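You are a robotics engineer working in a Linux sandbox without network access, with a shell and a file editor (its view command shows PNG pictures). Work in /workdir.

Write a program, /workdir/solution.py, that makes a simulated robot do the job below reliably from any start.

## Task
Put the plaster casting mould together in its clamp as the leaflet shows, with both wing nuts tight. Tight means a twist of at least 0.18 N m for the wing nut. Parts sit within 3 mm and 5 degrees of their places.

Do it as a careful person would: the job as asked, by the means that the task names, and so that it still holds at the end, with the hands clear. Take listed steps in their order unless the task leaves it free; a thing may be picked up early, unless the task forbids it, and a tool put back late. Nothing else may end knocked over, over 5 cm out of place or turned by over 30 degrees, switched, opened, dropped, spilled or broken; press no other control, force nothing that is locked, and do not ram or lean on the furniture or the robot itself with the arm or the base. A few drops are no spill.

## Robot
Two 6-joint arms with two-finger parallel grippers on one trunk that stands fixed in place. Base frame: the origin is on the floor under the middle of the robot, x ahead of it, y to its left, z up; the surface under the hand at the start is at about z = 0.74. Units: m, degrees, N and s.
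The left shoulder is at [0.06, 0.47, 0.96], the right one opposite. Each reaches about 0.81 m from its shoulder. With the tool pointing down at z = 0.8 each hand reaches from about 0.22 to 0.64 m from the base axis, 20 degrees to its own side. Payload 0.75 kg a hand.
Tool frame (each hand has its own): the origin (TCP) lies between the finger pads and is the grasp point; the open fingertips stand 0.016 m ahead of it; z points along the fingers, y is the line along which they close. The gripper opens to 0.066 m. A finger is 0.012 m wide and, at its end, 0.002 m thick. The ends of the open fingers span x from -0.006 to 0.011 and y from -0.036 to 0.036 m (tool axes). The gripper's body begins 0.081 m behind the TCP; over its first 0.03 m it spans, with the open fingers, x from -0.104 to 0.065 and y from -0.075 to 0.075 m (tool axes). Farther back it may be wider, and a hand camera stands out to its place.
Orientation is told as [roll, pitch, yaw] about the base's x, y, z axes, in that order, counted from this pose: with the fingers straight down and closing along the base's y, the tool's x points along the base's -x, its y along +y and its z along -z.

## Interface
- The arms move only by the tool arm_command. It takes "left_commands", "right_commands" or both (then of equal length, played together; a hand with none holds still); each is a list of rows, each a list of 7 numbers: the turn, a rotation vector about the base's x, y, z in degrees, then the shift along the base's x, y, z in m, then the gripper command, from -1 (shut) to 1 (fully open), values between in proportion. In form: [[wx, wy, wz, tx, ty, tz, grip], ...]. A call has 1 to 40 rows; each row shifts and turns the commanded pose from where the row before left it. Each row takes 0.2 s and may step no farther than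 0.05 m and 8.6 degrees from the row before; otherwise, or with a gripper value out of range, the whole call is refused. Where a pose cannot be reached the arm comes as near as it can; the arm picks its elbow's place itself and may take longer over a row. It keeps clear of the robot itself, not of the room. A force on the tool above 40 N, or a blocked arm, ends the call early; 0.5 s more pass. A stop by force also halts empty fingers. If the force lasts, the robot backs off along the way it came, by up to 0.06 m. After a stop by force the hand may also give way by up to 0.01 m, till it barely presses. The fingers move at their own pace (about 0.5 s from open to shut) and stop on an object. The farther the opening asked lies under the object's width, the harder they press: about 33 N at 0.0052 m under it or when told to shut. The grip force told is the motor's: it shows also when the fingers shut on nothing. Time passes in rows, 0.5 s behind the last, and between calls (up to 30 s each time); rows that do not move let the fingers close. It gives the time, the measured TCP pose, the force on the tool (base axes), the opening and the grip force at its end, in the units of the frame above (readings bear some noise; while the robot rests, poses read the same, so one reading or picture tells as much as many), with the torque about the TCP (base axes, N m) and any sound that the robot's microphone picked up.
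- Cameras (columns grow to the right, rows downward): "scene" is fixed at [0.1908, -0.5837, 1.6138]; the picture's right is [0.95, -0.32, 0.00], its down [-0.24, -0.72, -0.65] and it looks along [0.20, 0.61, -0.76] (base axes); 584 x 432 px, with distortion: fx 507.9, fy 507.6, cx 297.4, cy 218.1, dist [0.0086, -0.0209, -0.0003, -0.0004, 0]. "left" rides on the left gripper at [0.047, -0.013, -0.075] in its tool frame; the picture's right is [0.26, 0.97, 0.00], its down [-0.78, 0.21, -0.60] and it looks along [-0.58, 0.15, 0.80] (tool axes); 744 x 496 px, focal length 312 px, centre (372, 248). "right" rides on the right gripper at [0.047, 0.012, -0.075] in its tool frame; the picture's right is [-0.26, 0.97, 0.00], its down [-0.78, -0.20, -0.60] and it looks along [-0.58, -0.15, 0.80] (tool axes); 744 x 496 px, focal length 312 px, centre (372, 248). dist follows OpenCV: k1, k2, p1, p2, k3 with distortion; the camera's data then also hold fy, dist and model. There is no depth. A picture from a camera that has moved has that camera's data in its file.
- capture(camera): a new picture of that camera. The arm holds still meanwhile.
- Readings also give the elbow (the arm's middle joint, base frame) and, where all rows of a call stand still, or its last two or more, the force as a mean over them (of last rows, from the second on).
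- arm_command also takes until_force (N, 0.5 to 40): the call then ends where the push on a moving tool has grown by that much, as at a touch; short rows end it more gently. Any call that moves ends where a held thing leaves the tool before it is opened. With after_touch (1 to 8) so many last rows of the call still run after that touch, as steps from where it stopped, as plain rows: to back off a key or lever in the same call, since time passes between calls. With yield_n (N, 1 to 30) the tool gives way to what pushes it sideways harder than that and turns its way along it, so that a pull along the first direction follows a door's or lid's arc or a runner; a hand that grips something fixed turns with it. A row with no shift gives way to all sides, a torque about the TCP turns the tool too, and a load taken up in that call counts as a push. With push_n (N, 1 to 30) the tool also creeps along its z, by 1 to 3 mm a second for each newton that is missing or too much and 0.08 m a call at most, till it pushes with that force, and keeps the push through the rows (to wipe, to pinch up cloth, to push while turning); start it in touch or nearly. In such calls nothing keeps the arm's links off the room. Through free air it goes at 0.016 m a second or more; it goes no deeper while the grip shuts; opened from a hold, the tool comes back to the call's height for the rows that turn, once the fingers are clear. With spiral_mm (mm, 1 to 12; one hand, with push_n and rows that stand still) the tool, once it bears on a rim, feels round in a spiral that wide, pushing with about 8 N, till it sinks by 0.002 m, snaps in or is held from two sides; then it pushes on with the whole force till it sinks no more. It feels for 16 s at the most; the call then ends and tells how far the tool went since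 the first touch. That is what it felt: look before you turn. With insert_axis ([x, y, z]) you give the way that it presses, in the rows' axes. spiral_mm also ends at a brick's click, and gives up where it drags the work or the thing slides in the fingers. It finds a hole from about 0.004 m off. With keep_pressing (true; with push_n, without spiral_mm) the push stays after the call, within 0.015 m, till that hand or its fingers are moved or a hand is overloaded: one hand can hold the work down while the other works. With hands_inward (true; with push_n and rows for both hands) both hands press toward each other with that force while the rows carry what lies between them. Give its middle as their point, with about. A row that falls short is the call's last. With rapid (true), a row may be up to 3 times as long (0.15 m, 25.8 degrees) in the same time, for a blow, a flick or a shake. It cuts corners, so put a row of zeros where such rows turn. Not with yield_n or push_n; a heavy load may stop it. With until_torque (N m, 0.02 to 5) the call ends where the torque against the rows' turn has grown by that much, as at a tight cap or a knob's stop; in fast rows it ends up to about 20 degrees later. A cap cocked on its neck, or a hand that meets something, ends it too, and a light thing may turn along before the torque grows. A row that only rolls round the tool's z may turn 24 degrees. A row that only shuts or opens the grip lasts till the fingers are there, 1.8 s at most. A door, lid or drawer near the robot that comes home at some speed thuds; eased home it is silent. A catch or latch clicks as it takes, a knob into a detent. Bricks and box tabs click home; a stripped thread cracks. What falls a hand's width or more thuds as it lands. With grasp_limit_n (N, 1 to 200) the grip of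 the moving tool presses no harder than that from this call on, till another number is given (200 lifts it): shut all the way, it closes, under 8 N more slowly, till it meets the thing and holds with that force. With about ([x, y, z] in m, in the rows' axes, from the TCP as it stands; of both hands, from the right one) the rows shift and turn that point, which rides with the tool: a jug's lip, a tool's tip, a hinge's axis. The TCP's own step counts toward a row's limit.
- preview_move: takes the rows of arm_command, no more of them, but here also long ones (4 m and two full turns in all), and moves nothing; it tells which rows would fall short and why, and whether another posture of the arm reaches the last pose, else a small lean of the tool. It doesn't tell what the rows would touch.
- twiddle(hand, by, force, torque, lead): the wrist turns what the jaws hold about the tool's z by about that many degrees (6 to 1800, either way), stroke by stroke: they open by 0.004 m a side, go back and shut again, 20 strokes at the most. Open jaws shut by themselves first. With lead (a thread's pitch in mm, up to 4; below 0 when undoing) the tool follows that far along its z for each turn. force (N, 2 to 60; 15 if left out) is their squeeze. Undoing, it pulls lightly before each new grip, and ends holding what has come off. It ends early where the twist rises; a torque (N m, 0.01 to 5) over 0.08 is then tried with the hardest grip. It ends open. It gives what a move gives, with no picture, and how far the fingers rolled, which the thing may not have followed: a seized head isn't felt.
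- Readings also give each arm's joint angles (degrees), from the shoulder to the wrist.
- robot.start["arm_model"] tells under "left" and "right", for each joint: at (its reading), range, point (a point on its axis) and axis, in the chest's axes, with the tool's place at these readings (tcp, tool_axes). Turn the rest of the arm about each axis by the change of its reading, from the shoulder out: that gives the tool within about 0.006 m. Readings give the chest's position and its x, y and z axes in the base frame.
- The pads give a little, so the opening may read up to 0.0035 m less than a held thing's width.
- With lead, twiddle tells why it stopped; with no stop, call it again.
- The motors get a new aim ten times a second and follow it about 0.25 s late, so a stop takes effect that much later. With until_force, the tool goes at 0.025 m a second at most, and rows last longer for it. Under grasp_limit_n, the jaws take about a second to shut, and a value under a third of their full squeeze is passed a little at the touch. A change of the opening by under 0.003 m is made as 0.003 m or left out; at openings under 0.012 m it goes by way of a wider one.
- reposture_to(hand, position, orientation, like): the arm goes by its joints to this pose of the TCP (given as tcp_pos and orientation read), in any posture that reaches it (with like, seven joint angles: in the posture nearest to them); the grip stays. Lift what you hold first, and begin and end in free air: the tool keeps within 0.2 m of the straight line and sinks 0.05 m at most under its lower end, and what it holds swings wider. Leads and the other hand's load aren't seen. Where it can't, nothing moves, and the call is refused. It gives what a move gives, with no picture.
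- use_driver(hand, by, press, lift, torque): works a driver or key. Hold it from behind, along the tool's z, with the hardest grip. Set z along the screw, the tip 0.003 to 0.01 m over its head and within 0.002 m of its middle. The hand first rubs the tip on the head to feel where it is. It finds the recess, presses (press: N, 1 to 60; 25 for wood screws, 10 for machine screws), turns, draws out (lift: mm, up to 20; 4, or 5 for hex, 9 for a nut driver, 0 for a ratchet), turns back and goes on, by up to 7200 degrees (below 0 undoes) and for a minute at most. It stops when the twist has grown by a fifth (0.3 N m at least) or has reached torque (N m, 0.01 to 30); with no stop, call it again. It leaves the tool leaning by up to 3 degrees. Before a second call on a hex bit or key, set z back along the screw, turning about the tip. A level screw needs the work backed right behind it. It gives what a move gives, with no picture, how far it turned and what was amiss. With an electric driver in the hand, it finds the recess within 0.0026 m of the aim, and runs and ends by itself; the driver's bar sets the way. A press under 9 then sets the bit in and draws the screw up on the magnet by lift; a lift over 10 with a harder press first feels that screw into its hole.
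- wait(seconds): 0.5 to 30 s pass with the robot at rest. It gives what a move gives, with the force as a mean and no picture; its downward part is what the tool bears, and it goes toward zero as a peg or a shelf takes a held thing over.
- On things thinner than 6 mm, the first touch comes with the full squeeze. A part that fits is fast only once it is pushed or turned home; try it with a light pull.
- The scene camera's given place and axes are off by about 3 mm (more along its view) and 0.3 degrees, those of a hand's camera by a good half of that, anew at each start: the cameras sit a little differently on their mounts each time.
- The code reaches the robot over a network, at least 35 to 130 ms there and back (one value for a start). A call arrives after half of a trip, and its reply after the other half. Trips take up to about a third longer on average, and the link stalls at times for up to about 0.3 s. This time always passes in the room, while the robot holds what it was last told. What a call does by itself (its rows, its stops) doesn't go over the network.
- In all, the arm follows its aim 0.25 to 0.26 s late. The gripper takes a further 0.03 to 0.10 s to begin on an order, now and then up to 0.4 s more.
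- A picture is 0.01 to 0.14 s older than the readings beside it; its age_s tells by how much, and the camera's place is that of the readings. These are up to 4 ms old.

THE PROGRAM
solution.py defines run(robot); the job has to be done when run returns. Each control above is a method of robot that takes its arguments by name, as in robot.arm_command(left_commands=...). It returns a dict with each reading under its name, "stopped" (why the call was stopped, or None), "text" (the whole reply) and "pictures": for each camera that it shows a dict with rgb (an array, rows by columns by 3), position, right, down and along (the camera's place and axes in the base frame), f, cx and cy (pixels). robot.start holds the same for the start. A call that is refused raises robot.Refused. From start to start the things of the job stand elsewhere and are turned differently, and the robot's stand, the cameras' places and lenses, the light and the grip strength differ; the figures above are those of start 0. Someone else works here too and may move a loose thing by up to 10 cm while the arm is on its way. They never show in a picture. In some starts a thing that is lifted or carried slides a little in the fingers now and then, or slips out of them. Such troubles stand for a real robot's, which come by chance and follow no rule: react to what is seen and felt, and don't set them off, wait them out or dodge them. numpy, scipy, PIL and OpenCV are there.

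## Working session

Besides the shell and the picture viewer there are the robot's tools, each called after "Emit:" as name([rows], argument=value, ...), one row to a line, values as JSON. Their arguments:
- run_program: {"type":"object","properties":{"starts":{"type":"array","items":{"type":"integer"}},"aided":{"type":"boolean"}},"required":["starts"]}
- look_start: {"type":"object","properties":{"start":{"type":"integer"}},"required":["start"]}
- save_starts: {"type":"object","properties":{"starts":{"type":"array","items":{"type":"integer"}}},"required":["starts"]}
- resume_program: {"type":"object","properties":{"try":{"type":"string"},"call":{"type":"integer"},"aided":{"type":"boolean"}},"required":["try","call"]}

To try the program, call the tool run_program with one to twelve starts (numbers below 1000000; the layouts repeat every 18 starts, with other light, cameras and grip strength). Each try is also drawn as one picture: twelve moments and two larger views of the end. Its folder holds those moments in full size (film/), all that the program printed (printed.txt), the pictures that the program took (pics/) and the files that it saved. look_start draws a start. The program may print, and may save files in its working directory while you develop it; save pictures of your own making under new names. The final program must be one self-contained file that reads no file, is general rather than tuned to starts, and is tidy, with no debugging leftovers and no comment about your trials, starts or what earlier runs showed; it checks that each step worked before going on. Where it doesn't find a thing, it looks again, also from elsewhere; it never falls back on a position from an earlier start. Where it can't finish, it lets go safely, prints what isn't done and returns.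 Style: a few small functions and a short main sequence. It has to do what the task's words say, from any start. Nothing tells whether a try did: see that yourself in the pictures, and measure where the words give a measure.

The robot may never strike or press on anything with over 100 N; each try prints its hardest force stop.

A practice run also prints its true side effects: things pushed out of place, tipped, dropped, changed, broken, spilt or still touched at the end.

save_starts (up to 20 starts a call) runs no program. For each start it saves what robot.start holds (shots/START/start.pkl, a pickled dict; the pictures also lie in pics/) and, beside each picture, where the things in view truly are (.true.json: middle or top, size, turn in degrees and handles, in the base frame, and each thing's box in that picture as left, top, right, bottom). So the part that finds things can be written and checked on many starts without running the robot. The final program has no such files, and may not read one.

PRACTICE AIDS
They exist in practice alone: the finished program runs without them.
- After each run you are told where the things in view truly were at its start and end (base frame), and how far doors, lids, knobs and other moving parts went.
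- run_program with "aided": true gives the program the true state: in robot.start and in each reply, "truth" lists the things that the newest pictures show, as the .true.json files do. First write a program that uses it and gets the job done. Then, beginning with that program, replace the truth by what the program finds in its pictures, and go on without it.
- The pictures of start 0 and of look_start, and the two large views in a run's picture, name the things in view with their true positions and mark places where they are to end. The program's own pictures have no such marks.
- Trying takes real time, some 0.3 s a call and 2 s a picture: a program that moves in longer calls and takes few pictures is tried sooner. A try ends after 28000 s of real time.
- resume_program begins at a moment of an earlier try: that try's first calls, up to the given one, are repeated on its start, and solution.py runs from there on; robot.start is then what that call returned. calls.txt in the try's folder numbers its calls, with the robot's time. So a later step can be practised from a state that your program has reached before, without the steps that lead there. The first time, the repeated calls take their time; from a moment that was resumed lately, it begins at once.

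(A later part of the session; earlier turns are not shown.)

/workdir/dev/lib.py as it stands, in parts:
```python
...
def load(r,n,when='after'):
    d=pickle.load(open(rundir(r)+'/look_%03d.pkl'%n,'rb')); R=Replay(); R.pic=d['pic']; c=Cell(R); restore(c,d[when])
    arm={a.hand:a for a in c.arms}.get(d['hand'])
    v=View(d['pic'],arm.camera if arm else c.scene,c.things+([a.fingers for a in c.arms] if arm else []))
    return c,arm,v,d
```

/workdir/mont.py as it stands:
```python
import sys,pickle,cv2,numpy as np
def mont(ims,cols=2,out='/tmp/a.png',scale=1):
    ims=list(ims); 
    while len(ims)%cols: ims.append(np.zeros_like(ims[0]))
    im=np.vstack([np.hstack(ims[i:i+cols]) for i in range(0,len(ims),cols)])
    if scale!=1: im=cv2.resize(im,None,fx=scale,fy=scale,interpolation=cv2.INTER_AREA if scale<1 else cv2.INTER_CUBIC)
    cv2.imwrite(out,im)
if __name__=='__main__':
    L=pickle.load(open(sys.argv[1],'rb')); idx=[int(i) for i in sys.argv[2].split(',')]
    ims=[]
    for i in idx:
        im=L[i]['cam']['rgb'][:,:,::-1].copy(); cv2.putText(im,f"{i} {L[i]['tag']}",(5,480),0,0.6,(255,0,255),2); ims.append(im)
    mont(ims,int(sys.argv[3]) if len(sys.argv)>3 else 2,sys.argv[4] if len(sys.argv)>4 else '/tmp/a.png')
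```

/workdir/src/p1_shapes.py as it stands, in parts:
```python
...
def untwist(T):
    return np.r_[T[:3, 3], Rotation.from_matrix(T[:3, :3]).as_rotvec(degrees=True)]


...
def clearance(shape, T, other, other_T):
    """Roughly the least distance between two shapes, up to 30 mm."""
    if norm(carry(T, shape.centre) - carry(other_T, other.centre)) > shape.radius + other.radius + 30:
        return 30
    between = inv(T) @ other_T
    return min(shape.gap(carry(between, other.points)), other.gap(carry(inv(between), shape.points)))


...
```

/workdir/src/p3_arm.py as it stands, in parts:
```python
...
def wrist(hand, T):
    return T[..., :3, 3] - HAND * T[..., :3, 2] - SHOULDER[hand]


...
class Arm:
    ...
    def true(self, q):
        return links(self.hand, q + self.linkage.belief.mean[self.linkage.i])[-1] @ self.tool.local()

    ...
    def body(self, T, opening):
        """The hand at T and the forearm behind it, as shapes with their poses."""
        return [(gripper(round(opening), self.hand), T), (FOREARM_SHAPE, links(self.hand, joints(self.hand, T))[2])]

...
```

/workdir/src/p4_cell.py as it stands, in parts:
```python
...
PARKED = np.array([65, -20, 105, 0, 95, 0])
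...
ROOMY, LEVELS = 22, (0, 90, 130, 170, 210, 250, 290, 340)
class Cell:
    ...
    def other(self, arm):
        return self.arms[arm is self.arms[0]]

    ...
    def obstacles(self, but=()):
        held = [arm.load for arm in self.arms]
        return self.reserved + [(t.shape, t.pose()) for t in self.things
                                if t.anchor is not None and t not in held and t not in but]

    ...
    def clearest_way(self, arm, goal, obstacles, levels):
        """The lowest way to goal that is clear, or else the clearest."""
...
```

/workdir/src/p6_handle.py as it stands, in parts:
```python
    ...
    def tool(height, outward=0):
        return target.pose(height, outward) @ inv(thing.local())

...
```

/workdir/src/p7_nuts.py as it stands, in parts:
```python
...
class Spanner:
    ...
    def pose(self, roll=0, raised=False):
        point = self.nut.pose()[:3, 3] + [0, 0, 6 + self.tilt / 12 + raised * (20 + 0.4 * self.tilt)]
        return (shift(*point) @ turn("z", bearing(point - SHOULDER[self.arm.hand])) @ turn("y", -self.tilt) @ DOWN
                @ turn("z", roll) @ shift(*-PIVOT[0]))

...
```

View /tmp/a.png

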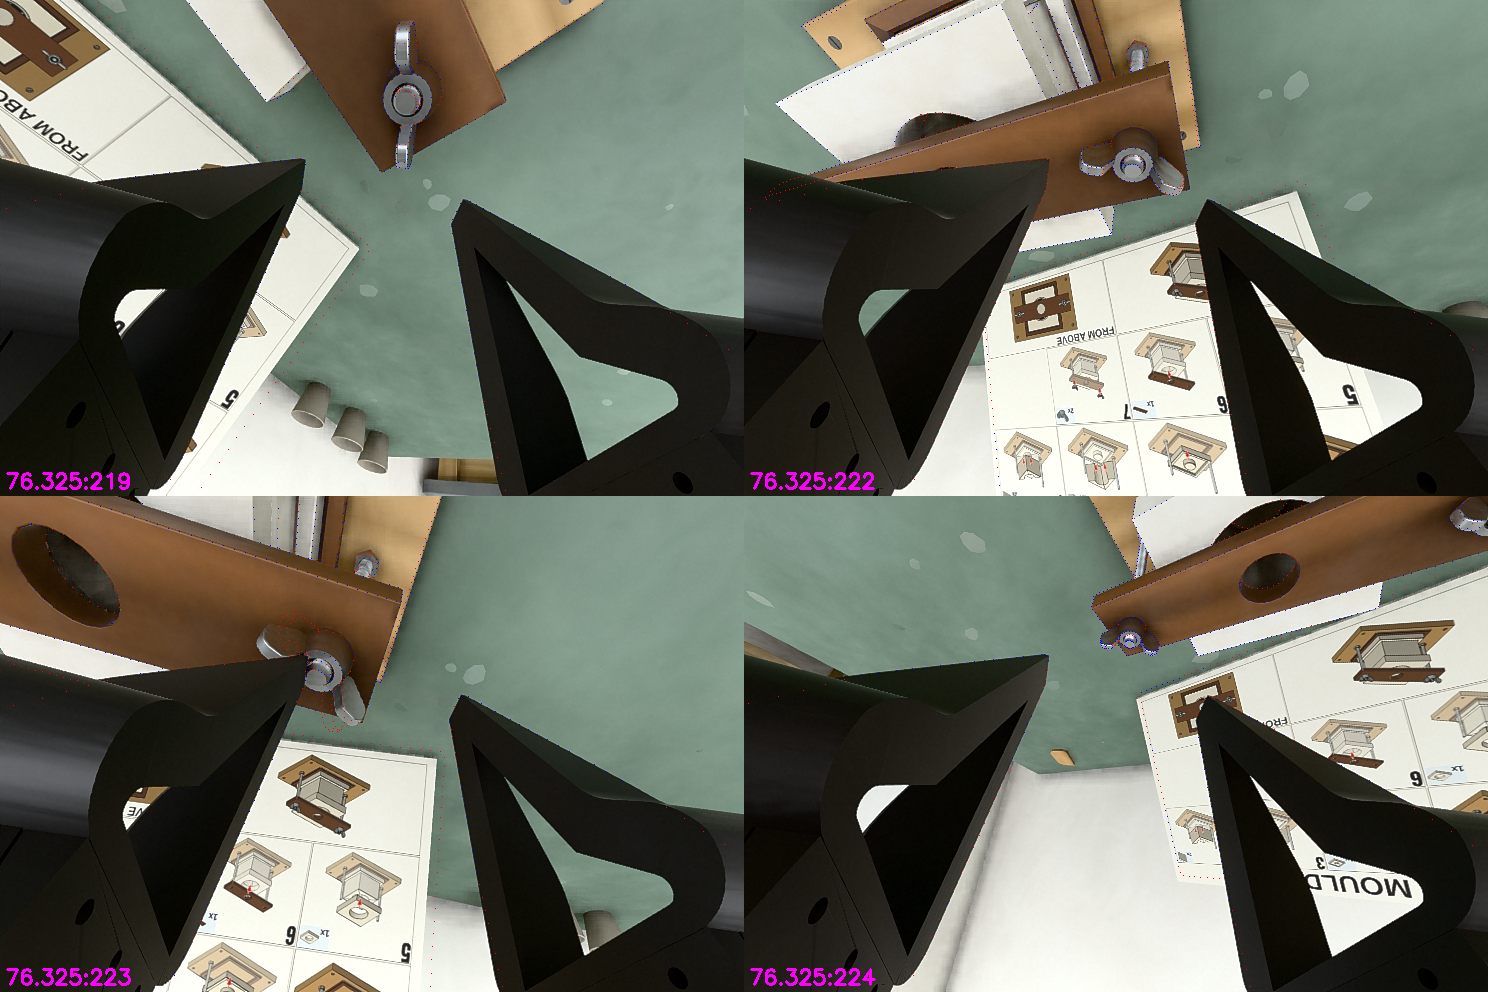

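```bash
cd /workdir/dev; sed -n '805,822p;853,882p' ../runs/076_start325/calls.txt | tr '\n' ';'; echo; cat > t40.py <<'E'
from lib import *
c,arm,v,d=load('76.325',223)
print('q',arm.linkage.q,'cmd',arm.command,'heading',arm.heading,'in step',arm.in_step,'err',c.belief.mean[arm.linkage.i],'w',arm.width,arm.opening)
o=c.other(arm); print('other',o.linkage.q)
obst=c.obstacles()+o.body(o.tool.pose(),o.opening)
names=[t.kind for t in c.things]+['hand','fore']
print('tool',arm.tool.pose()[:3,3],'leaflet',untwist(c.things[1].pose()))
path=c.clearest_way(arm,arm.true(PARKED),obst,LEVELS)
for q in [arm.linkage.q]+path:
    T=arm.true(q); rs=[min(clearance(*b,*ob) for b in arm.body(T,arm.opening)) for ob in obst]
    k=np.argsort(rs)[:3]
    print(q.round(1),T[:3,3].round(),[(names[i],round(rs[i])) for i in k], round(norm(wrist(arm.hand,T))))
E
python t40.py; grep -n "SPANNER" ../runs/076_start325/printed.txt | head; awk '/SPANNER/{c++} c>=1 && c<4' ../runs/076_start325/printed.txt | grep "roll\|REL" | cut -c1-170 | tail -60
```

```text
805 1650.6 s capture;806 1660.0 s arm_command;807 1666.2 s arm_command;808 1666.3 s capture;809 1668.7 s arm_command;810 1669.9 s arm_command;811 1670.7 s arm_command;812 1671.5 s arm_command;813 1677.3 s arm_command;814 1678.1 s arm_command;815 1679.1 s arm_command;816 1679.9 s arm_command;817 1680.7 s arm_command;818 1681.5 s arm_command;819 1683.1 s arm_command;820 1683.2 s capture;821 1688.6 s arm_command;822 1689.4 s reposture_to;853 1731.7 s capture;854 1733.7 s arm_command;855 1735.1 s arm_command;856 1735.9 s arm_command;857 1736.7 s arm_command;858 1737.9 s arm_command;859 1738.8 s arm_command;860 1739.8 s arm_command;861 1740.6 s arm_command;862 1741.4 s arm_command;863 1742.2 s arm_command;864 1743.0 s arm_command;865 1743.8 s arm_command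;866 1744.6 s arm_command;867 1745.6 s arm_command;868 1747.0 s arm_command;869 1747.1 s capture;870 1749.5 s arm_command;871 1750.4 s reposture_to;872 1751.9 s arm_command;873 1752.7 s reposture_to;874 1755.1 s arm_command;875 1756.0 s reposture_to;876 1759.2 s arm_command;877 1759.3 s capture;878 1760.6 s reposture_to;879 1761.7 s arm_command;880 1763.7 s arm_command;881 1763.8 s capture;882 1769.4 s arm_command;
q [29.9 54.3 34.2  1.7 82.3 31.1] cmd [32.  53.3 31.3  2.7 82.7 32.3] heading [ 1.  1. -1.  1.  1.  1.] in step True err [ 1.1  0.4 -0.5 -2.7 -0.7 -0.1] w 50.4 52
other [ 64.5 -21.6 105.4   0.3  94.   -0.2]
tool [588.  157.2 156.7] leaflet [775.7  44.    0.   -0.   -0.   11.3]
[29.9 54.3 34.2  1.7 82.3 31.1] [588. 157. 157.] [('nut', 0), ('clamp', 1), ('bar', 11)] 594
[31.4 50.9 37.4  1.6 82.9 29.7] [571. 148. 173.] [('nut', 8), ('clamp', 15), ('bar', 25)] 590
[33.  47.5 40.7  1.5 83.5 28.3] [554. 140. 190.] [('nut', 26), ('clamp', 30), ('foot', 30)] 586
[34.6 44.1 43.9  1.5 84.  26.9] [536. 133. 206.] [('clamp', 30), ('leaflet', 30), ('foot', 30)] 582
[36.2 40.8 47.1  1.4 84.6 25.5] [517. 127. 221.] [('clamp', 30), ('leaflet', 30), ('foot', 30)] 577
[37.8 37.4 50.3  1.3 85.2 24.1] [497. 123. 235.] [('clamp', 30), ('leaflet', 30), ('foot', 30)] 572
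[39.4 34.  53.5  1.2 85.8 22.7] [477. 120. 249.] [('clamp', 30), ('leaflet', 30), ('foot', 30)] 566
[41.  30.6 56.7  1.2 86.3 21.2] [456. 118. 262.] [('clamp', 30), ('leaflet', 30), ('foot', 30)] 560
[42.6 27.3 60.   1.1 86.9 19.8] [436. 118. 275.] [('clamp', 30), ('leaflet', 30), ('foot', 30)] 553
[44.2 23.9 63.2  1.  87.5 18.4] [415. 119. 286.] [('clamp', 30), ('leaflet', 30), ('foot', 30)] 546
[45.8 20.5 66.4  0.9 88.1 17. ] [394. 122. 297.] [('clamp', 30), ('leaflet', 30), ('foot', 30)] 538
[47.4 17.1 69.6  0.8 88.7 15.6] [373. 126. 307.] [('clamp', 30), ('leaflet', 30), ('foot', 30)] 530
[49.  13.8 72.8  0.8 89.2 14.2] [352. 131. 316.] [('clamp', 30), ('leaflet', 30), ('foot', 30)] 522
[50.6 10.4 76.   0.7 89.8 12.7] [332. 137. 324.] [('clamp', 30), ('leaflet', 30), ('foot', 30)] 513
[52.2  7.  79.3  0.6 90.4 11.3] [311. 144. 331.] [('clamp', 30), ('leaflet', 30), ('foot', 30)] 504
[53.8  3.6 82.5  0.5 91.   9.9] [292. 153. 337.] [('clamp', 30), ('leaflet', 30), ('foot', 30)] 494
[55.4  0.3 85.7  0.5 91.5  8.5] [273. 163. 342.] [('clamp', 30), ('leaflet', 30), ('foot', 30)] 484
[57.  -3.1 88.9  0.4 92.1  7.1] [254. 173. 346.] [('clamp', 30), ('leaflet', 30), ('foot', 30)] 473
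[58.6 -6.5 92.1  0.3 92.7  5.7] [236. 185. 349.] [('clamp', 30), ('leaflet', 30), ('foot', 30)] 463
[60.2 -9.9 95.3  0.2 93.3  4.2] [219. 197. 351.] [('clamp', 30), ('leaflet', 30), ('foot', 30)] 452
[ 61.8 -13.2  98.6   0.2  93.8   2.8] [203. 211. 351.] [('clamp', 30), ('leaflet', 30), ('foot', 30)] 440
[ 63.4 -16.6 101.8   0.1  94.4   1.4] [187. 224. 351.] [('clamp', 30), ('leaflet', 30), ('foot', 30)] 428
[ 65. -20. 105.  -0.  95.   0.] [173. 239. 350.] [('clamp', 30), ('leaflet', 30), ('foot', 30)] 416
351:[498 1174s] SPANNER left wing nut left tilt 13 gap 7.95 count 0
418:[622 1352s] SPANNER right wing nut right tilt 28 gap 7.63 count 0
509:[799 1636s] SPANNER left wing nut left tilt 13 gap 0.40 count 2036
516:[808 1666s] SPANNER left wing nut left tilt 13 gap -0.02 count 2141
525:[825 1696s] SPANNER right wing nut right tilt 28 gap -0.07 count 2385
544:[853 1732s] SPANNER left wing nut left tilt 13 gap -0.03 count 2163
563:[881 1764s] SPANNER left wing nut left tilt 13 gap 0.11 count 2163
566:[886 1776s] SPANNER right wing nut right tilt 28 gap -0.13 count 2417
569:[891 1789s] SPANNER left wing nut left tilt 13 gap 0.04 count 2163
572:[893 1791s] SPANNER left wing nut left tilt 13 gap 0.09 count 2163
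[572 1280s] roll 59 T 0.06 w 22.3 lag [ 0.2 -1.2 -0.8  0.1  0.2 -0.1] at [-1.7 -1.3 10.8]
[574 1281s] REL met -96 gap 3.00 yaw 50 turned 142 count 1360 [(124, -90.0, 0), (148, -47.0, 0), (143, 140.0, 0)]
[580 1289s] roll 165 T 0.07 w 21.8 lag [-0.2 -1.6 -1.5 -0.   0.2 -0.1] at [ 0.2  0.6 10.4]
[582 1290s] REL met 46 gap 2.67 yaw 117 turned 113 count 1473 [(124, -90.0, 0), (148, -47.0, 0), (143, 28.0, 0)]
[587 1299s] roll 132 T 0.11 w 22.1 lag [-0.1 -1.9 -1.  -0.1  0.3 -0.5] at [-0.3  1.   8.4]
[589 1301s] REL met -23 gap 2.21 yaw 152 turned 145 count 1618 [(124, -90.0, 0), (148, -47.0, 0), (142, -118.0, 0)]
[594 1310s] roll 98 T 0.05 w 22.6 lag [-0.1 -1.7 -1.   0.1  0.2 -0.5] at [-2.2  0.4  8.1]
[596 1311s] REL met -56 gap 1.41 yaw 10 turned 142 count 1760 [(124, -90.0, 0), (148, -47.0, 0), (142, 100.0, 0)]
[601 1320s] roll 61 T 0.09 w 19.2 lag [-0.4 -1.7 -0.7 -0.1  0.1 -0.4] at [-1.8 -0.9 12. ]
[603 1322s] REL met -94 gap 0.76 yaw 44 turned 145 count 1906 [(124, -90.0, 0), (148, -47.0, 0), (141, -45.0, 0)]
[608 1329s] roll 165 T 0.08 w 22.1 lag [-0.2 -2.  -1.  -0.3  0.  -0.3] at [1.2 1.  8.5]
[610 1330s] REL met 51 gap 0.76 yaw 116 turned 109 count 2014 [(124, -90.0, 0), (148, -47.0, 0), (141, -154.0, 0)]
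[615 1338s] roll 14 T 0.10 w 22.1 lag [ 0.1 -2.  -0.4 -0.  -0.3 -0.4] at [-0.5 -3.2 12.2]
[617 1340s] REL met -21 gap 0.44 yaw 94 turned 22 count 2036 [(124, -90.0, 0), (148, -47.0, 0), (141, -176.0, 0)]
[626 1360s] roll 99 T 0.06 w 22.3 lag [-0.2 -2.  -0.6  0.  -0.5  0.6] at [-0.7 -1.   7. ]
[628 1361s] REL met -55 gap 7.46 yaw 82 turned 142 count 142 [(124, -90.0, 0), (147, 172.0, 0), (141, -176.0, 0)]
[634 1371s] roll 64 T 0.07 w 20.9 lag [ 0.3 -1.3 -0.1  0.3  0.6  0.3] at [ 6.9 -0.6 19.2]
[636 1372s] REL met -91 gap 7.20 yaw 124 turned 137 count 279 [(124, -90.0, 0), (147, 34.0, 0), (141, -176.0, 0)]
[645 1382s] roll 164 T 0.05 w 21.8 lag [-1.2 -0.8 -0.5 -0.3  0.5  0.8] at [-5.9  8.8  9.2]
[647 1384s] REL met 44 gap 6.40 yaw 102 turned 23 count 301 [(124, -90.0, 0), (147, 12.0, 0), (141, -176.0, 0)]
[651 1394s] roll 43 T 0.06 w 21.6 lag [-0.4 -1.8 -0.5  0.  -0.3  0.7] at [-4.1  5.8 15.3]
[653 1395s] REL met -111 gap 6.84 yaw 5 turned 97 count 398 [(124, -90.0, 0), (146, -85.0, 0), (141, -176.0, 0)]
[659 1405s] roll 133 T 0.07 w 21.8 lag [ 0.2 -1.1 -0.1 -0.  -0.6  0.8] at [-2.7  2.9  6.8]
[661 1406s] REL met -21 gap 5.93 yaw 48 turned 138 count 536 [(124, -91.0, 0), (146, 137.0, 0), (141, -176.0, 0)]
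[665 1416s] roll 95 T 0.17 w 22.8 lag [ 1.1 -2.  -0.9  0.5 -0.3  1. ] at [ 10.3 -19.    6.4]
[667 1418s] REL met -59 gap 5.73 yaw 164 turned 64 count 600 [(124, -91.0, 0), (146, 74.0, 0), (141, -176.0, 0)]
[671 1426s] roll 155 T 0.10 w 21.8 lag [-0.4 -2.   0.1 -0.5 -0.7  0.7] at [-2.1  1.6 11.2]
[673 1428s] REL met 0 gap 5.02 yaw 25 turned 139 count 739 [(124, -91.0, 0), (145, -65.0, 0), (141, -176.0, 0)]
[680 1438s] roll 115 T 0.11 w 22.1 lag [-0.2 -2.  -0.4  0.  -0.6  1.1] at [-2.  -2.5  5.6]
[682 1440s] REL met -39 gap 5.02 yaw 65 turned 140 count 878 [(124, -91.0, 0), (145, 155.0, 0), (141, -176.0, 0)]
[687 1449s] roll 79 T 0.11 w 22.1 lag [ 0.7 -0.8  0.2  0.4 -0.2  0.6] at [ 6.7 -4.3 15.4]
[689 1450s] REL met -75 gap 4.69 yaw 116 turned 129 count 1007 [(124, -91.0, 0), (144, 26.0, 0), (141, -176.0, 0)]
[697 1461s] roll 164 T 0.05 w 22.1 lag [ 0.2 -2.  -0.1  0.  -0.8  1. ] at [ 5.6 -4.3 19.7]
[699 1462s] REL met 53 gap 3.85 yaw 99 turned 18 count 1025 [(124, -91.0, 0), (144, 9.0, 0), (141, -176.0, 0)]
[704 1473s] roll 46 T 0.06 w 22.3 lag [ 0.1 -1.   0.5  0.3 -0.2  0.8] at [ 7.3 -2.6 16.9]
[706 1475s] REL met -108 gap 3.90 yaw 147 turned 132 count 1156 [(124, -91.0, 0), (144, -123.0, 0), (141, -176.0, 0)]
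[714 1486s] roll 164 T 0.11 w 22.3 lag [-1.  -1.2  0.6 -0.2 -0.2  0.6] at [-3.6  7.5  9.4]
[716 1488s] REL met 18 gap 3.26 yaw 47 turned 100 count 1257 [(124, -91.0, 0), (143, 137.0, 0), (141, -176.0, 0)]
[721 1498s] roll 96 T 0.11 w 22.6 lag [ 0.4 -1.4  0.2 -0.  -0.5  1.2] at [-0.5 -1.4  5.2]
[723 1500s] REL met -58 gap 3.02 yaw 89 turned 138 count 1395 [(124, -91.0, 0), (143, -1.0, 0), (141, -176.0, 0)]
[729 1510s] roll 57 T 0.07 w 21.1 lag [ 0.6 -1.   0.8  0.4 -1.1  0.5] at [ 6.  -2.9 18.9]
[731 1512s] REL met -98 gap 2.19 yaw 139 turned 130 count 1524 [(124, -91.0, 0), (142, -131.0, 0), (141, -176.0, 0)]
[737 1521s] roll 164 T 0.11 w 22.8 lag [-0.4 -1.4  0.7 -0.3 -1.4  1. ] at [ 0.1  0.2 12.5]
[739 1522s] REL met 27 gap 1.87 yaw 12 turned 127 count 1651 [(124, -91.0, 0), (142, 102.0, 0), (141, -176.0, 0)]
[748 1536s] roll 127 T 0.20 w 23.3 lag [ 0.1 -0.5  0.8  0.1 -0.5  0.9] at [-4.1  2.8  4.2]
[750 1538s] REL met -27 gap 1.63 yaw 68 turned 124 count 1776 [(124, -91.0, 0), (141, -23.0, 0), (141, -176.0, 0)]
[755 1547s] roll 77 T 0.13 w 22.1 lag [ 0.7 -1.4 -0.5  0.3 -0.4  1. ] at [ 7.8 -9.9 16.6]
[757 1549s] REL met -77 gap 2.48 yaw 134 turned 114 count 1889 [(124, -91.0, 0), (141, -133.0, 0), (141, -176.0, 0)]
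[762 1558s] roll 165 T 0.17 w 21.1 lag [ 2.5 -2.2 -1.   0.9 -0.7  0.5] at [ 19.8 -35.    3.5]
[764 1560s] REL met 33 gap 1.05 yaw 164 turned 150 count 2039 [(124, -91.0, 0), (141, -106.0, 0), (141, -176.0, 0)]
[771 1577s] roll 155 T 0.03 w 22.1 lag [ 0.2 -1.1 -0.7  0.5 -0.   0.2] at [ 6.3 -5.  15.2]
[773 1578s] REL met 0 gap 0.28 yaw 77 turned 86 count 2126 [(124, -90.0, 0), (141, 168.0, 0), (141, -176.0, 0)]
[778 1594s] roll 68 T 0.10 w 22.6 lag [ 0.8 -1.5 -0.5  0.5 -0.4  0.5] at [ 10.  -13.3  15. ]
[780 1595s] REL met -87 gap -0.21 yaw 159 turned 99 count 2225 [(124, -90.0, 0), (141, 69.0, 0), (141, -176.0, 0)]
[785 1610s] roll 160 T 0.11 w 22.3 lag [-0.8 -1.2 -0.4 -0.1  0.1  0.5] at [-0.1  5.1  9.3]
[787 1611s] REL met 6 gap -0.60 yaw 13 turned 146 count 2371 [(124, -91.0, 0), (140, -77.0, 0), (141, -176.0, 0)]
[792 1622s] roll 0 T 0.14 w 23.5 lag [ 0.5 -0.8  0.2  0.2  0.1  1. ] at [ 3.5 -1.8  6.9]
[794 1623s] REL met -28 gap -0.42 yaw 178 turned 15 count 2386 [(124, -91.0, 0), (140, -92.0, 0), (141, -176.0, 0)]
[803 1649s] roll 124 T 0.26 w 22.8 lag [ 0.  -1.7 -0.5 -0.1 -1.1 -0.6] at [-1.2  4.6  8.4]
[805 1650s] REL met 1 gap -0.23 yaw 169 turned 105 count 2141 [(124, -91.0, 0), (140, -92.0, 0), (140, 80.0, 0)]
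```

```bash
cd /workdir; awk -F'[[ ]' '$2>=185 && $2<=300 || /^Trying/' runs/076_start318/printed.txt | cut -c1-200 | grep -v "^ *$" | head -120
```

```text
[185 393s] look 60 right cl84 le75 fo79 si85 si91 si69 nu? jump [ 1.7 -0.9 -1.3  0.2 -0.1  0.1] 0.7s
[186 393s] look 61 left cl78 le75 fo92 si55 si89 si97 nu82 nu? jump [ 0.1  1.3  0.9 -0.1  0.  -0.1] 0.8s
[186 393s]   held w 15.8 sc 0.9746997356414795 [ -7.8 -36.9  70.    0.1 -10.9   0.7] off [  1.3 -12.6  28.3] rot [ 0.2 -0.4 -0.2] err [-9.3  0.8  0.3]
[188 398s]   settle 2 calls miss [ 1.1 -1.4  0.1] max 1.9 q [  42.   51.   48.   -9.   70. -133.]
[189 398s] look 62 right cl71 le75 fo55 si88 si88 si73 nu? jump [ 1.7 -0.9 -0.7  0.1 -0.  -0. ] 0.7s
[190 398s] look 63 left cl85 le75 fo81 si53 si88 si93 nu76 nu? jump [-0.1  0.2  0.4 -0.1  0.  -0. ] 0.9s
[190 398s]   held w 15.8 sc 0.9331397414207458 [ -7.5 -36.9  70.    0.1 -10.5   0.8] off [ 0.4 -5.6 15.1] rot [-0.1 -0.3 -0.2] err [-9.3  1.   0.1]
[192 403s]   settle 2 calls miss [ 1.1 -0.9  2.8] max 1.7 q [  42.   52.   48.   -9.   70. -133.]
[194 404s] look 64 right cl80 le75 fo33 si99 si68 si70 nu? jump [ 2.4 -0.5 -0.4  0.3 -0.1 -0. ] 0.6s
[195 404s] look 65 left cl81 le75 fo84 si75 si88 si94 nu71 nu? jump [ 0.2  0.4  0.5 -0.   0.  -0. ] 0.9s
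[195 404s]   held w 15.8 sc 0.9368658661842346 [ -7.6 -36.5  70.2  -0.3 -10.7   0.8] off [ 1.1 -0.9  3.5] rot [-0.2 -0.  -0. ] err [-9.4 -0.2  0.5]
[197 410s] look 66 right cl79 le75 fo12 si48 si56 si71 nu? jump [ 1.7 -0.7 -0.4  0.1 -0.   0. ] 0.6s
[198 410s] look 67 left cl84 le75 fo87 si74 si81 si92 nu75 nu? jump [0.  0.1 0.5 0.  0.  0. ] 0.8s
[198 410s]   held w 15.8 sc 0.9208683371543884 [ -8.4 -35.9  70.6  -1.  -11.3   0.9] off [0.6 0.6 0.4] rot [-0.6  0.3 -0.3] err [-9.2 -0.1  0.4]
[201 415s] look 68 right cl83 le75 fo53 co?24 si97 si99 si82 nu? jump [ 2.2 -0.5  0.   0.2 -0.1 -0.1] 0.9s
[202 415s] look 69 left cl86 le75 fo87 co? si92 si72 si85 si100 nu77 nu? jump [ 0.1 -0.1  0.2 -0.   0.  -0. ] 0.8s
[202 415s] PLACED side off [-0.5 -0.5  0.   0.   0.  -0. ] score 1.00 
[202 415s] MARK placed
[202 415s] PLAN side at [ 709.4 -341.3   35. ] right t-25 s0 l-10 w16 cost 9.0 SPOT margin 5 1.0s
[207 430s] look 70 right le75 co? si92 nu? jump [ 0.4 -1.5 -0.6  0.1  0.1 -0. ] 0.2s
[208 432s]   settle 1 calls miss [-0.6 -0.5 -3.2] max 1.4 q [  4.  63.  33.  23.  67. -81.]
[209 432s] look 71 right le75 co? si87 nu? jump [-0.3 -0.4 -0.9  0.   0.1 -0.1] 0.2s
[210 434s]   settle 1 calls miss [ -8.3  -0.4 -34.9] max 14.8 q [  5.  65.  27.  23.  68. -80.]
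[213 437s] look 72 right le75 co? si92 nu? jump [ 0.5 -1.1 -0.8  0.  -0.1 -0.1] 0.3s
Trying again, since the fingers did not get a good hold of the side.
[213 437s] PLAN side at [ 710.4 -340.8   35. ] right t25 s0 l10 w16 cost 11.8 SPOT margin 5 1.1s
[216 446s] look 73 right le75 co? si100 nu? jump [ 1.1  0.6  1.6  0.  -0.2  0. ] 0.2s
[218 448s]   settle 2 calls miss [-0.4 -0.2 -0. ] max 0.4 q [ 4. 64. 32. 23. 67. 99.]
[219 448s] look 74 right le75 co? si99 nu? jump [ 1.3 -0.2  0.6  0.1 -0.1 -0.1] 0.2s
[221 451s] STOPPED stopped in row 1 (right hand): the force on the tool passed its limit at 40 N (the readings are from after the stop); the commanded pose is now the measured one
[221 451s]   settle 2 calls miss [ -7.3  -1.9 -29.9] max 13.0 q [  5.  65.  28.  22.  67. 100.]
[224 454s] look 75 right le75 co? si99 nu? jump [ 1.2 -0.1  1.8  0.1 -0.  -0.1] 0.2s
Trying again, since the fingers did not get a good hold of the side.
[224 454s] PLAN side at [ 710.8 -340.    35. ] right t-10 s0 l-15 w16 cost 13.9 SPOT margin 5 1.1s
[228 463s] look 76 right le75 co? si99 nu? jump [-0.8  1.8 -2.8 -0.  -0.2 -0.2] 0.3s
[229 465s]   settle 1 calls miss [ 0.3 -1.9  3. ] max 2.2 q [ 11.  60.  39.   4.  62. -70.]
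[230 465s] look 77 right le75 co? si98 nu? jump [ 0.5 -0.4 -1.3  0.1 -0.1 -0.2] 0.3s
[231 467s]   settle 1 calls miss [0.3 0.3 1. ] max 0.6 q [ 11.  63.  35.   4.  61. -70.]
[234 469s] look 78 right le75 co? si49 nu? jump [ 0.3 -1.  -0.5  0.1 -0.1 -0.1] 0.2s
[234 469s]   held w 17.3 sc 0.49874590711499206 [ 19.2 -27.8  71.8 -11.3   9.2   5.2] err [-16.4  -1.3  19.5]
[234 469s] PICK side right t-10 s0 l-15 w16 w 17.3 in hand [ 3.8 -1.7 -3.3  4.  -0.2  3.6] score 0.50
[234 469s] PLACE side spot [ 595.  -280.2    0.     0.     0.     0. ] cost 5.2
[235 474s] STOPPED stopped in row 1 (right hand): the held thing left the tool; the commanded pose is now the measured one
Trying again, since the side has slipped out of the hand.
[238 480s] look 79 scene cl88 le75 fo90 co?12 ba89 si? si97 si98 si95 nu74 nu?72  27.5s
[241 513s] look 80 right le75 co? si100 nu? jump [-0.1 -0.3 -0.1  0.2 -0.  -0. ] 13.9s
[241 513s] PLAN side at [ 712.9 -343.2   35. ] right t40 s-10 l0 w16 cost 15.6 SPOT margin 5 1.1s
[245 538s] look 81 right cl37 le75 co? si98 nu? jump [ 1.2  0.6  1.1 -0.  -0.   0.1] 0.3s
[246 540s]   settle 1 calls miss [1.9 0.4 2.9] max 2.2 q [ -1.  64.  38.  39.  64. 104.]
[247 540s] look 82 right le75 co? si90 nu? jump [ 1.5  0.3 -0.2  0.2  0.1 -0. ] 0.2s
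[249 543s] STOPPED stopped in row 1 (right hand): the force on the tool passed its limit at 40 N (the readings are from after the stop); the commanded pose is now the measured one
[249 543s]   settle 2 calls miss [ -7.2   0.5 -28.5] max 12.4 q [  0.  66.  31.  39.  65. 106.]
[252 546s] look 83 right cl49 le75 co? si99 nu? jump [ 1.7  0.4  0.3  0.1  0.1 -0. ] 0.3s
Trying again, since the fingers did not get a good hold of the side.
[252 546s] PLAN side at [ 716.7 -342.9   35. ] right t55 s-10 l0 w16 cost 18.8 SPOT margin 5 1.0s
[255 550s] look 84 right cl70 le75 fo76 co? si90 nu? jump [ 2.8  0.9 -1.4  0.3  0.3 -0.1] 0.4s
[256 552s]   settle 1 calls miss [ 0.6  1.6 -4.8] max 2.4 q [-5. 63. 47. 59. 62. 86.]
[257 552s] look 85 right cl76 le75 fo71 co? si98 nu? jump [ 1.7  0.4 -0.6  0.2  0.1 -0.1] 0.3s
[259 555s]   settle 2 calls miss [-1.2  0.5 -1.4] max 1.4 q [-3. 67. 43. 59. 60. 88.]
[262 558s] look 86 right cl64 le75 fo78 co? si16 nu? jump [ 1.   0.1 -1.   0.   0.1 -0. ] 0.4s
[262 558s]   held w 19.4 sc 0.6584511399269104 [ -47.1   33.2   50.1   76.9   -1.5 -154.1] off [121.4 -93.5  17.5] rot [ 3.6  0.  59.5] err [-8.5 -1.3  0.5]
[262 558s] PICK side right t55 s-10 l0 w16 w 19.4 in hand [ -0.6  -5.    2.8 -12.5   1.7  12.3] score 0.66
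[262 558s] PLACE side spot [ 430.  -269.8    0.     0.     0.   180. ] cost 8.0
[265 569s] look 87 right le75 co? si84 nu100 nu? jump [-0.3  0.6  0.8  0.2  0.1 -0. ] 0.2s
[265 569s]   held w 19.4 sc 0.8416318297386169 [ -46.2   35.4   50.    77.2   -3.9 -155.8] off [-2.4  2.2 14. ] rot [2.  0.9 0.9] err [-9.8  0.  -0.1]
[266 571s]   settle 1 calls miss [-0.4  0.6 -0.9] max 1.0 q [ 19.  63.  48.  10. 118.  17.]
[267 571s] look 88 right le75 co? si77 nu93 nu? jump [ 0.   0.1 -0.2  0.   0.   0. ] 0.2s
[267 571s]   held w 19.4 sc 0.7722663283348083 [ -46.1   35.4   50.    77.2   -4.  -155.8] off [ 0.4 -0.5 10.1] rot [0.5 0.3 0.2] err [-9.4  0.2 -0.9]
[268 573s]   settle 1 calls miss [-1.7  0.6 -0.2] max 1.9 q [ 19.  63.  48.  10. 117.  17.]
[271 578s] STOPPED stopped in row 5 (right hand): the force on the tool passed its limit at 40 N (the readings are from after the stop); the commanded pose is now the measured one
[272 578s] look 89 right cl74 le75 co? si100 nu91 nu? jump [-3.1 -1.7 -0.7 -0.1  0.6 -0.5] 0.4s
[272 578s] PLACED side off [ 2.2  1.1  0.  -0.  -0.   6.8] score 1.00 
[272 578s] MARK placed
[272 578s] PLAN side at [ 431.4 -300.8   35. ] right t10 s0 l0 w16 cost 5.5 seat margin 5 1.3s
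[275 586s] look 90 right le75 co? si100 nu93 nu? jump [ 2.6  3.7 -1.7 -0.3  0.1  0.2] 0.4s
[276 588s]   settle 1 calls miss [-0.1 -0.5 -0.7] max 0.6 q [23. 29. 95.  2. 63. 19.]
[277 588s] look 91 right le75 co? si100 nu87 nu? jump [-0.3 -0.3 -0.6 -0.1  0.1  0. ] 0.3s
[278 589s]   settle 1 calls miss [-1.2 -0.1 -1.6] max 1.3 q [23. 31. 96.  2. 60. 18.]
[281 592s] look 92 right le75 co? si88 nu90 nu? jump [-0.   0.1 -0.4  0.1  0.  -0. ] 0.3s
[281 592s]   held w 15.8 sc 0.879548966884613 [  -5.1   35.7   71.2   15.1    1.7 -178.5] err [-11.7  -1.1   1.1]
[281 592s] PICK side right t10 s0 l0 w16 w 15.8 in hand [ 1.1 -0.   1.4  1.   0.3  0.9] score 0.88
[281 592s] PLACE side front side [ 0.  0. 14.  0.  0. 90.] cost 0.0
[287 610s] look 93 right cl34 le75 fo97 co? si86 si96 si66 si75 nu83 nu77 jump [-0.1  0.9 -1.7  0.5  0.2  0. ] 0.8s
[288 610s] look 94 left cl89 le75 fo95 co? ba91 si98 si94 si91 nu71 jump [-0.5  0.1 -0.7  0.2 -0.3 -0.1] 0.8s
[288 610s]   held w 15.8 sc 0.984428346157074 [  -5.3   34.9   71.8   14.9    2.6 -178.4] off [-23.8   0.5  84.7] rot [ 0.7  0.3 -0.2] err [-10.1   1.3  -0.3]
[289 614s]   settle 1 calls miss [ 0.3 -0.3  0. ] max 0.5 q [ 44.  44.  48.   5.  77. 136.]
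[291 617s] look 95 right le75 fo20 co? si80 si91 si63 nu68 nu92 jump [ 1.9  0.3  0.3  0.   0.1 -0. ] 0.7s
[292 617s] look 96 left cl87 le75 fo83 co? ba89 si79 si93 si87 nu65 jump [ 0.1 -0.2  0.5 -0.1  0.  -0. ] 0.8s
[292 617s]   held w 15.8 sc 0.809712827205658 [  -5.9   34.9   72.4   14.6    2.4 -178.3] off [-11.5   1.2  23.6] rot [-0.  -0.5  0.4] err [-9.1  0.5 -0.4]
[293 621s]   settle 1 calls miss [1.3 0.5 3.4] max 2.1 q [ 43.  51.  49.   5.  71. 134.]
[294 621s] look 97 right cl100 le75 fo13 co? si83 si75 si68 nu77 nu90 jump [ 1.1  0.7 -1.2  0.2  0.   0.1] 0.8s
[295 621s] look 98 left cl90 le75 fo79 co? ba88 si72 si90 nu72 jump [ 0.5 -0.3  0.4 -0.  -0.  -0. ] 0.7s
[295 621s]   held w 15.8 sc 0.8260869383811951 [  -5.7   35.    72.2   14.3    2.4 -178.3] off [-6.  -0.3 13.2] rot [-0.2 -0.1  0. ] err [-9.3  1.2  0.2]
[296 625s]   settle 1 calls miss [ 0.7 -1.5 -2.4] max 2.0 q [ 43.  51.  48.   5.  71. 134.]
[298 626s] look 99 right cl90 le75 fo2 co? si76 si58 si76 nu90 nu93 jump [ 1.4  0.9 -0.1  0.1  0.1  0. ] 0.7s
[299 626s] look 100 left cl89 le75 fo98 co? ba86 si87 si84 nu71 jump [-0.  -0.1  0.2  0.   0.1 -0. ] 0.8s
[299 626s]   held w 15.8 sc 0.9167889952659607 [  -5.9   34.9   72.3   14.7    2.4 -178.3] off [ 0.7 -0.   0. ] rot [-0.2  0.1 -0. ] err [-9.8  0.6  0. ]
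Trying again, since the bar has slipped out of the hand.
```

```bash
cd /workdir; awk -F'[[ ]' '$2>=505 && $2<=545' runs/076_start331/printed.txt | cut -c1-200; grep -n "SPANNER" runs/076_start331/printed.txt | head -4;  grep "REL" runs/076_start331/printed.txt | cut -c1-150 | head -50; awk -F'[[ ]' '$2>=675 && $2<=695' runs/076_start318/printed.txt | cut -c1-200
```

```text
[508 900s]   settle 3 calls miss [ 0.3 -0.5 -0.9] max 0.7 q [28. 52. 38.  1. 85. 91.]
[510 904s] roll 104 T 0.11 w 22.4 lag [ 0.  -1.3  0.4  0.2 -0.7 -0.8] at [0.1 2.8 4.7]
[512 905s] look 163 left cl90 le83 fo94 co99 ba72 nu85 nu83 jump [-1.4  0.4 -0.4 -0.1 -0.  -0.1] 0.8s
[512 905s] REL met -50 gap 2.66 yaw 3 turned 147 count 1423 [(124, -90.0, 0), (143, -87.0, 0), (148, 47.0, 0)]
[515 910s]   settle 2 calls miss [ 0.7 -0.3 -2. ] max 1.1 q [ 28.  52.  38.   2.  84. 124.]
[517 915s] roll 72 T 0.02 w 22.1 lag [-0.  -1.1  0.1  0.3 -0.3 -0.4] at [0.8 0.9 9.2]
[519 916s] look 164 left cl95 le83 fo98 co93 ba80 nu82 nu83 jump [-1.5  0.3 -0.1 -0.  -0.  -0.1] 0.7s
[519 916s] REL met -83 gap 2.09 yaw 15 turned -12 count 1411 [(124, -90.0, 0), (142, 105.0, 0), (148, 47.0, 0)]
[522 921s]   settle 2 calls miss [ 0.7 -0.3 -1.9] max 1.0 q [ 28.  52.  38.   2.  84. 136.]
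[524 925s] roll 59 T 0.08 w 21.8 lag [-0.3 -2.3  0.8 -0.5 -1.1 -0.6] at [-4.5 -3.7 13.7]
[526 926s] look 165 left cl95 le83 fo94 co57 ba61 nu79 nu49 jump [-1.3  0.4  0.3 -0.1  0.  -0.1] 0.7s
[526 926s] REL met -95 gap 1.97 yaw 87 turned 108 count 1519 [(124, -90.0, 0), (142, -3.0, 0), (148, 47.0, 0)]
[529 932s] STOPPED stopped in row 1 (left hand): the force on the tool passed its limit at 40 N (the readings are from after the stop); the commanded pose is now the measured one
[529 932s]   settle 2 calls miss [  0.5  20.3 -15.5] max 21.0 q [29. 52. 37.  2. 83. 28.]
[531 935s] roll 165 T 0.05 w 22.4 lag [ 0.3 -4.1  8.7 -0.1 -7.5 -0.3] at [ -0.5 -15.2  24.4]
[534 937s] look 166 left cl76 le83 fo44 co98 ba65 nu37 jump [0.6 1.6 0.7 0.2 0.2 0.1] 0.7s
[534 937s] REL met 13 gap 1.96 yaw 36 turned 51 count 1570 [(124, -90.0, 0), (142, 126.0, 0), (148, 47.0, 0)]
[536 943s]   settle 1 calls miss [0.1 0.4 1.5] max 0.7 q [ 28.  53.  38.   1.  84. 157.]
[538 947s] roll 38 T 0.10 w 20.7 lag [-0.2 -1.6 -0.3  0.   0.2 -0.4] at [ 0.  -0.7  3.6]
[540 949s] look 167 left cl92 le83 fo84 co85 ba71 nu74 jump [-1.4 -0.7 -0.2 -0.2 -0.1 -0.1] 0.7s
[540 949s] REL met -116 gap 1.50 yaw 66 turned 150 count 1720 [(124, -90.0, 0), (142, -24.0, 0), (148, 47.0, 0)]
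[543 953s]   settle 2 calls miss [-0.1  0.   0.1] max 0.1 q [28. 53. 37.  2. 85.  7.]
[545 957s] roll 164 T 0.04 w 21.6 lag [-0.  -1.7 -0.3  0.1  0.1 -0.6] at [2.8 2.  5.7]
333:[440 802s] SPANNER left wing nut left tilt 7 gap 7.66 count 0
405:[568 985s] SPANNER right wing nut left tilt 34 gap 7.42 count 0
540:[820 1411s] SPANNER left wing nut left tilt 7 gap 0.55 count 2043
547:[831 1441s] SPANNER left wing nut left tilt 7 gap -0.05 count 2149
[449 813s] REL met -66 gap 7.24 yaw 22 turned 144 count 144 [(124, -90.0, 0), (147, 112.0, 0), (148, 47.0, 0)]
[455 822s] REL met -102 gap 6.84 yaw 60 turned 142 count 286 [(124, -90.0, 0), (147, -30.0, 0), (148, 47.0, 0)]
[462 831s] REL met 40 gap 6.57 yaw 120 turned 120 count 406 [(124, -90.0, 0), (146, -149.0, 0), (148, 47.0, 0)]
[471 843s] REL met -21 gap 5.98 yaw 151 turned 150 count 556 [(124, -90.0, 0), (146, 61.0, 0), (148, 47.0, 0)]
[479 855s] REL met -51 gap 5.58 yaw 10 turned 141 count 696 [(124, -90.0, 0), (145, -80.0, 0), (148, 47.0, 0)]
[485 865s] REL met -90 gap 5.07 yaw 24 turned 166 count 862 [(124, -90.0, 0), (145, 114.0, 0), (148, 47.0, 0)]
[492 875s] REL met -104 gap 4.72 yaw 59 turned 145 count 1007 [(124, -90.0, 0), (144, -31.0, 0), (148, 47.0, 0)]
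[498 884s] REL met 41 gap 4.04 yaw 119 turned 120 count 1127 [(124, -90.0, 0), (144, -151.0, 0), (148, 47.0, 0)]
[504 894s] REL met -20 gap 3.69 yaw 150 turned 149 count 1276 [(124, -90.0, 0), (143, 60.0, 0), (148, 47.0, 0)]
[512 905s] REL met -50 gap 2.66 yaw 3 turned 147 count 1423 [(124, -90.0, 0), (143, -87.0, 0), (148, 47.0, 0)]
[519 916s] REL met -83 gap 2.09 yaw 15 turned -12 count 1411 [(124, -90.0, 0), (142, 105.0, 0), (148, 47.0, 0)]
[526 926s] REL met -95 gap 1.97 yaw 87 turned 108 count 1519 [(124, -90.0, 0), (142, -3.0, 0), (148, 47.0, 0)]
[534 937s] REL met 13 gap 1.96 yaw 36 turned 51 count 1570 [(124, -90.0, 0), (142, 126.0, 0), (148, 47.0, 0)]
[540 949s] REL met -116 gap 1.50 yaw 66 turned 150 count 1720 [(124, -90.0, 0), (142, -24.0, 0), (148, 47.0, 0)]
[547 958s] REL met 34 gap 1.02 yaw 119 turned 127 count 1847 [(124, -90.0, 0), (141, -151.0, 0), (148, 47.0, 0)]
[554 968s] REL met -19 gap 0.71 yaw 149 turned 150 count 1997 [(124, -90.0, 0), (141, 59.0, 0), (148, 47.0, 0)]
[565 982s] REL met -49 gap 0.49 yaw 103 turned 46 count 2043 [(124, -90.0, 0), (141, 13.0, 0), (148, 47.0, 0)]
[575 996s] REL met -50 gap 6.90 yaw 2 turned 135 count 135 [(124, -90.0, 0), (141, 13.0, 0), (147, -87.0, 0)]
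[587 1011s] REL met -90 gap 6.63 yaw 63 turned 119 count 254 [(124, -90.0, 0), (141, 13.0, 0), (147, 153.0, 0)]
[594 1022s] REL met 22 gap 6.40 yaw 37 turned 26 count 280 [(124, -90.0, 0), (141, 13.0, 0), (147, 127.0, 0)]
[601 1033s] REL met 53 gap 6.36 yaw 138 turned 79 count 359 [(124, -90.0, 0), (141, 13.0, 0), (146, 48.0, 0)]
[608 1046s] REL met -51 gap 6.22 yaw 13 turned 125 count 484 [(124, -91.0, 0), (141, 13.0, 0), (146, -77.0, 0)]
[617 1059s] REL met -101 gap 5.87 yaw 161 turned 32 count 516 [(124, -91.0, 0), (141, 13.0, 0), (146, -109.0, 0)]
[623 1070s] REL met -70 gap 5.93 yaw 69 turned 92 count 608 [(124, -91.0, 0), (141, 13.0, 0), (146, 159.0, 0)]
[630 1081s] REL met 15 gap 5.03 yaw 17 turned 51 count 660 [(124, -90.0, 0), (141, 13.0, 0), (145, 107.0, 0)]
[637 1094s] REL met -105 gap 5.44 yaw 15 turned 2 count 662 [(124, -91.0, 0), (141, 13.0, 0), (145, 105.0, 0)]
[644 1105s] REL met -103 gap 5.14 yaw 162 turned 33 count 695 [(124, -91.0, 0), (141, 13.0, 0), (145, 72.0, 0)]
[651 1116s] REL met -71 gap 4.95 yaw 157 turned 5 count 700 [(124, -90.0, 0), (141, 13.0, 0), (145, 67.0, 0)]
[658 1128s] REL met -67 gap 4.60 yaw 46 turned 111 count 811 [(124, -90.0, 0), (141, 13.0, 0), (145, -44.0, 0)]
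[668 1140s] REL met 42 gap 4.49 yaw 143 turned 83 count 894 [(124, -90.0, 0), (141, 13.0, 0), (145, -127.0, 0)]
[675 1153s] REL met -55 gap 4.09 yaw 44 turned 99 count 993 [(124, -90.0, 0), (141, 13.0, 0), (144, 134.0, 0)]
[684 1165s] REL met 45 gap 3.76 yaw 2 turned 42 count 1035 [(124, -90.0, 0), (141, 13.0, 0), (144, 92.0, 0)]
[691 1178s] REL met -89 gap 3.77 yaw 71 turned 111 count 1147 [(124, -89.0, 0), (141, 13.0, 0), (144, -20.0, 0)]
[697 1187s] REL met 13 gap 3.28 yaw 3 turned 67 count 1214 [(124, -89.0, 0), (141, 13.0, 0), (143, -87.0, 0)]
[707 1202s] REL met -91 gap 3.17 yaw 138 turned 45 count 1259 [(124, -89.0, 0), (141, 13.0, 0), (143, -132.0, 0)]
[716 1216s] REL met -51 gap 2.85 yaw 179 turned 139 count 1398 [(124, -90.0, 0), (141, 13.0, 0), (143, 89.0, 0)]
[723 1226s] REL met -86 gap 2.62 yaw 135 turned 44 count 1442 [(124, -91.0, 0), (141, 13.0, 0), (143, 45.0, 0)]
[730 1238s] REL met -49 gap 2.25 yaw 40 turned 95 count 1537 [(124, -90.0, 0), (141, 13.0, 0), (142, -50.0, 0)]
[736 1247s] REL met 49 gap 1.81 yaw 159 turned 61 count 1598 [(124, -90.0, 0), (141, 13.0, 0), (142, -110.0, 0)]
[743 1260s] REL met -69 gap 1.47 yaw 127 turned 32 count 1630 [(124, -90.0, 0), (141, 13.0, 0), (142, -143.0, 0)]
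[750 1271s] REL met -42 gap 1.61 yaw 30 turned 97 count 1727 [(124, -90.0, 0), (141, 13.0, 0), (142, 120.0, 0)]
[757 1284s] REL met -119 gap 1.28 yaw 165 turned 45 count 1772 [(124, -91.0, 0), (141, 13.0, 0), (141, 75.0, 0)]
[765 1295s] REL met -74 gap 1.02 yaw 38 turned 127 count 1899 [(124, -90.0, 0), (141, 13.0, 0), (141, -52.0, 0)]
[772 1305s] REL met 52 gap 0.70 yaw 0 turned 38 count 1937 [(124, -90.0, 0), (141, 13.0, 0), (141, -90.0, 0)]
[780 1319s] REL met -88 gap 0.30 yaw 45 turned 135 count 2072 [(124, -91.0, 0), (141, 13.0, 0), (140, 135.0, 0)]
[789 1336s] REL met 43 gap -0.21 yaw 107 turned 118 count 2190 [(124, -91.0, 0), (141, 13.0, 0), (140, 17.0, 0)]
[796 1354s] REL met -24 gap -0.89 yaw 105 turned 2 count 2192 [(124, -91.0, 0), (141, 13.0, 0), (140, 15.0, 0)]
[803 1372s] REL met -23 gap -0.41 yaw 75 turned 30 count 2222 [(124, -91.0, 0), (141, 13.0, 0), (140, -15.0, 0)]
[810 1391s] REL met 7 gap -0.86 yaw 153 turned 103 count 2325 [(124, -91.0, 0), (141, 13.0, 0), (140, 63.0, 0)]
[817 1406s] REL met -63 gap -0.19 yaw 88 turned 64 count 2389 [(124, -90.0, 0), (141, 13.0, 0), (140, -1.0, 0)]
[676 1273s]   settle 1 calls miss [-0.4 -0.  -2. ] max 0.8 q [42. 54. 35.  1. 73. 62.]
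[678 1276s] roll 130 T 0.12 w 22.0 lag [-0.3 -1.6 -0.5 -0.1 -0.4 -0.6] at [-2.1 -0.3 16.6]
[680 1278s] look 200 left cl76 le75 fo88 co99 ba61 nu72 nu56 jump [-2.1 -0.1  0.5  0.   0.3  0.1] 0.8s
[680 1278s] REL met -24 gap 4.71 yaw 148 turned 141 count 961 [(124, 90.0, 0), (144, 58.0, 0), (141, 159.0, 0)]
[683 1284s]   settle 2 calls miss [ 0.3 -1.1  0.1] max 1.2 q [42. 54. 36.  1. 72. 98.]
[685 1287s] roll 92 T 0.13 w 22.0 lag [-0.5 -2.  -0.1 -0.3 -0.7 -0.7] at [-7.3 -2.6 11.2]
[686 1288s] STOPPED stopped in row 3 (left hand): the force on the tool passed its limit at 40 N (the readings are from after the stop); the commanded pose is now the measured one
[688 1289s] look 201 left cl93 le75 fo94 co100 ba75 nu49 jump [-0.3  0.2 -1.   0.2 -0.2 -0. ] 0.9s
[688 1289s] REL met -62 gap 4.44 yaw 37 turned 111 count 1072 [(124, 90.0, 0), (144, -52.0, 0), (141, 159.0, 0)]
[691 1295s]   settle 2 calls miss [-1.3 -0.1  0.1] max 1.3 q [ 43.  55.  34.   1.  73. -12.]
[693 1298s] roll 164 T 0.06 w 22.0 lag [ 0.2 -2.2 -0.3  0.  -0.5 -0.8] at [ 0.9 -1.7  6.1]
[695 1300s] look 202 left cl95 le75 co99 ba55 nu83 nu87 jump [-0.7  1.4  1.1  0.2  0.  -0. ] 0.7s
[695 1300s] REL met 48 gap 3.78 yaw 103 turned 115 count 1187 [(124, 90.0, 0), (144, -167.0, 0), (141, 159.0, 0)]
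```

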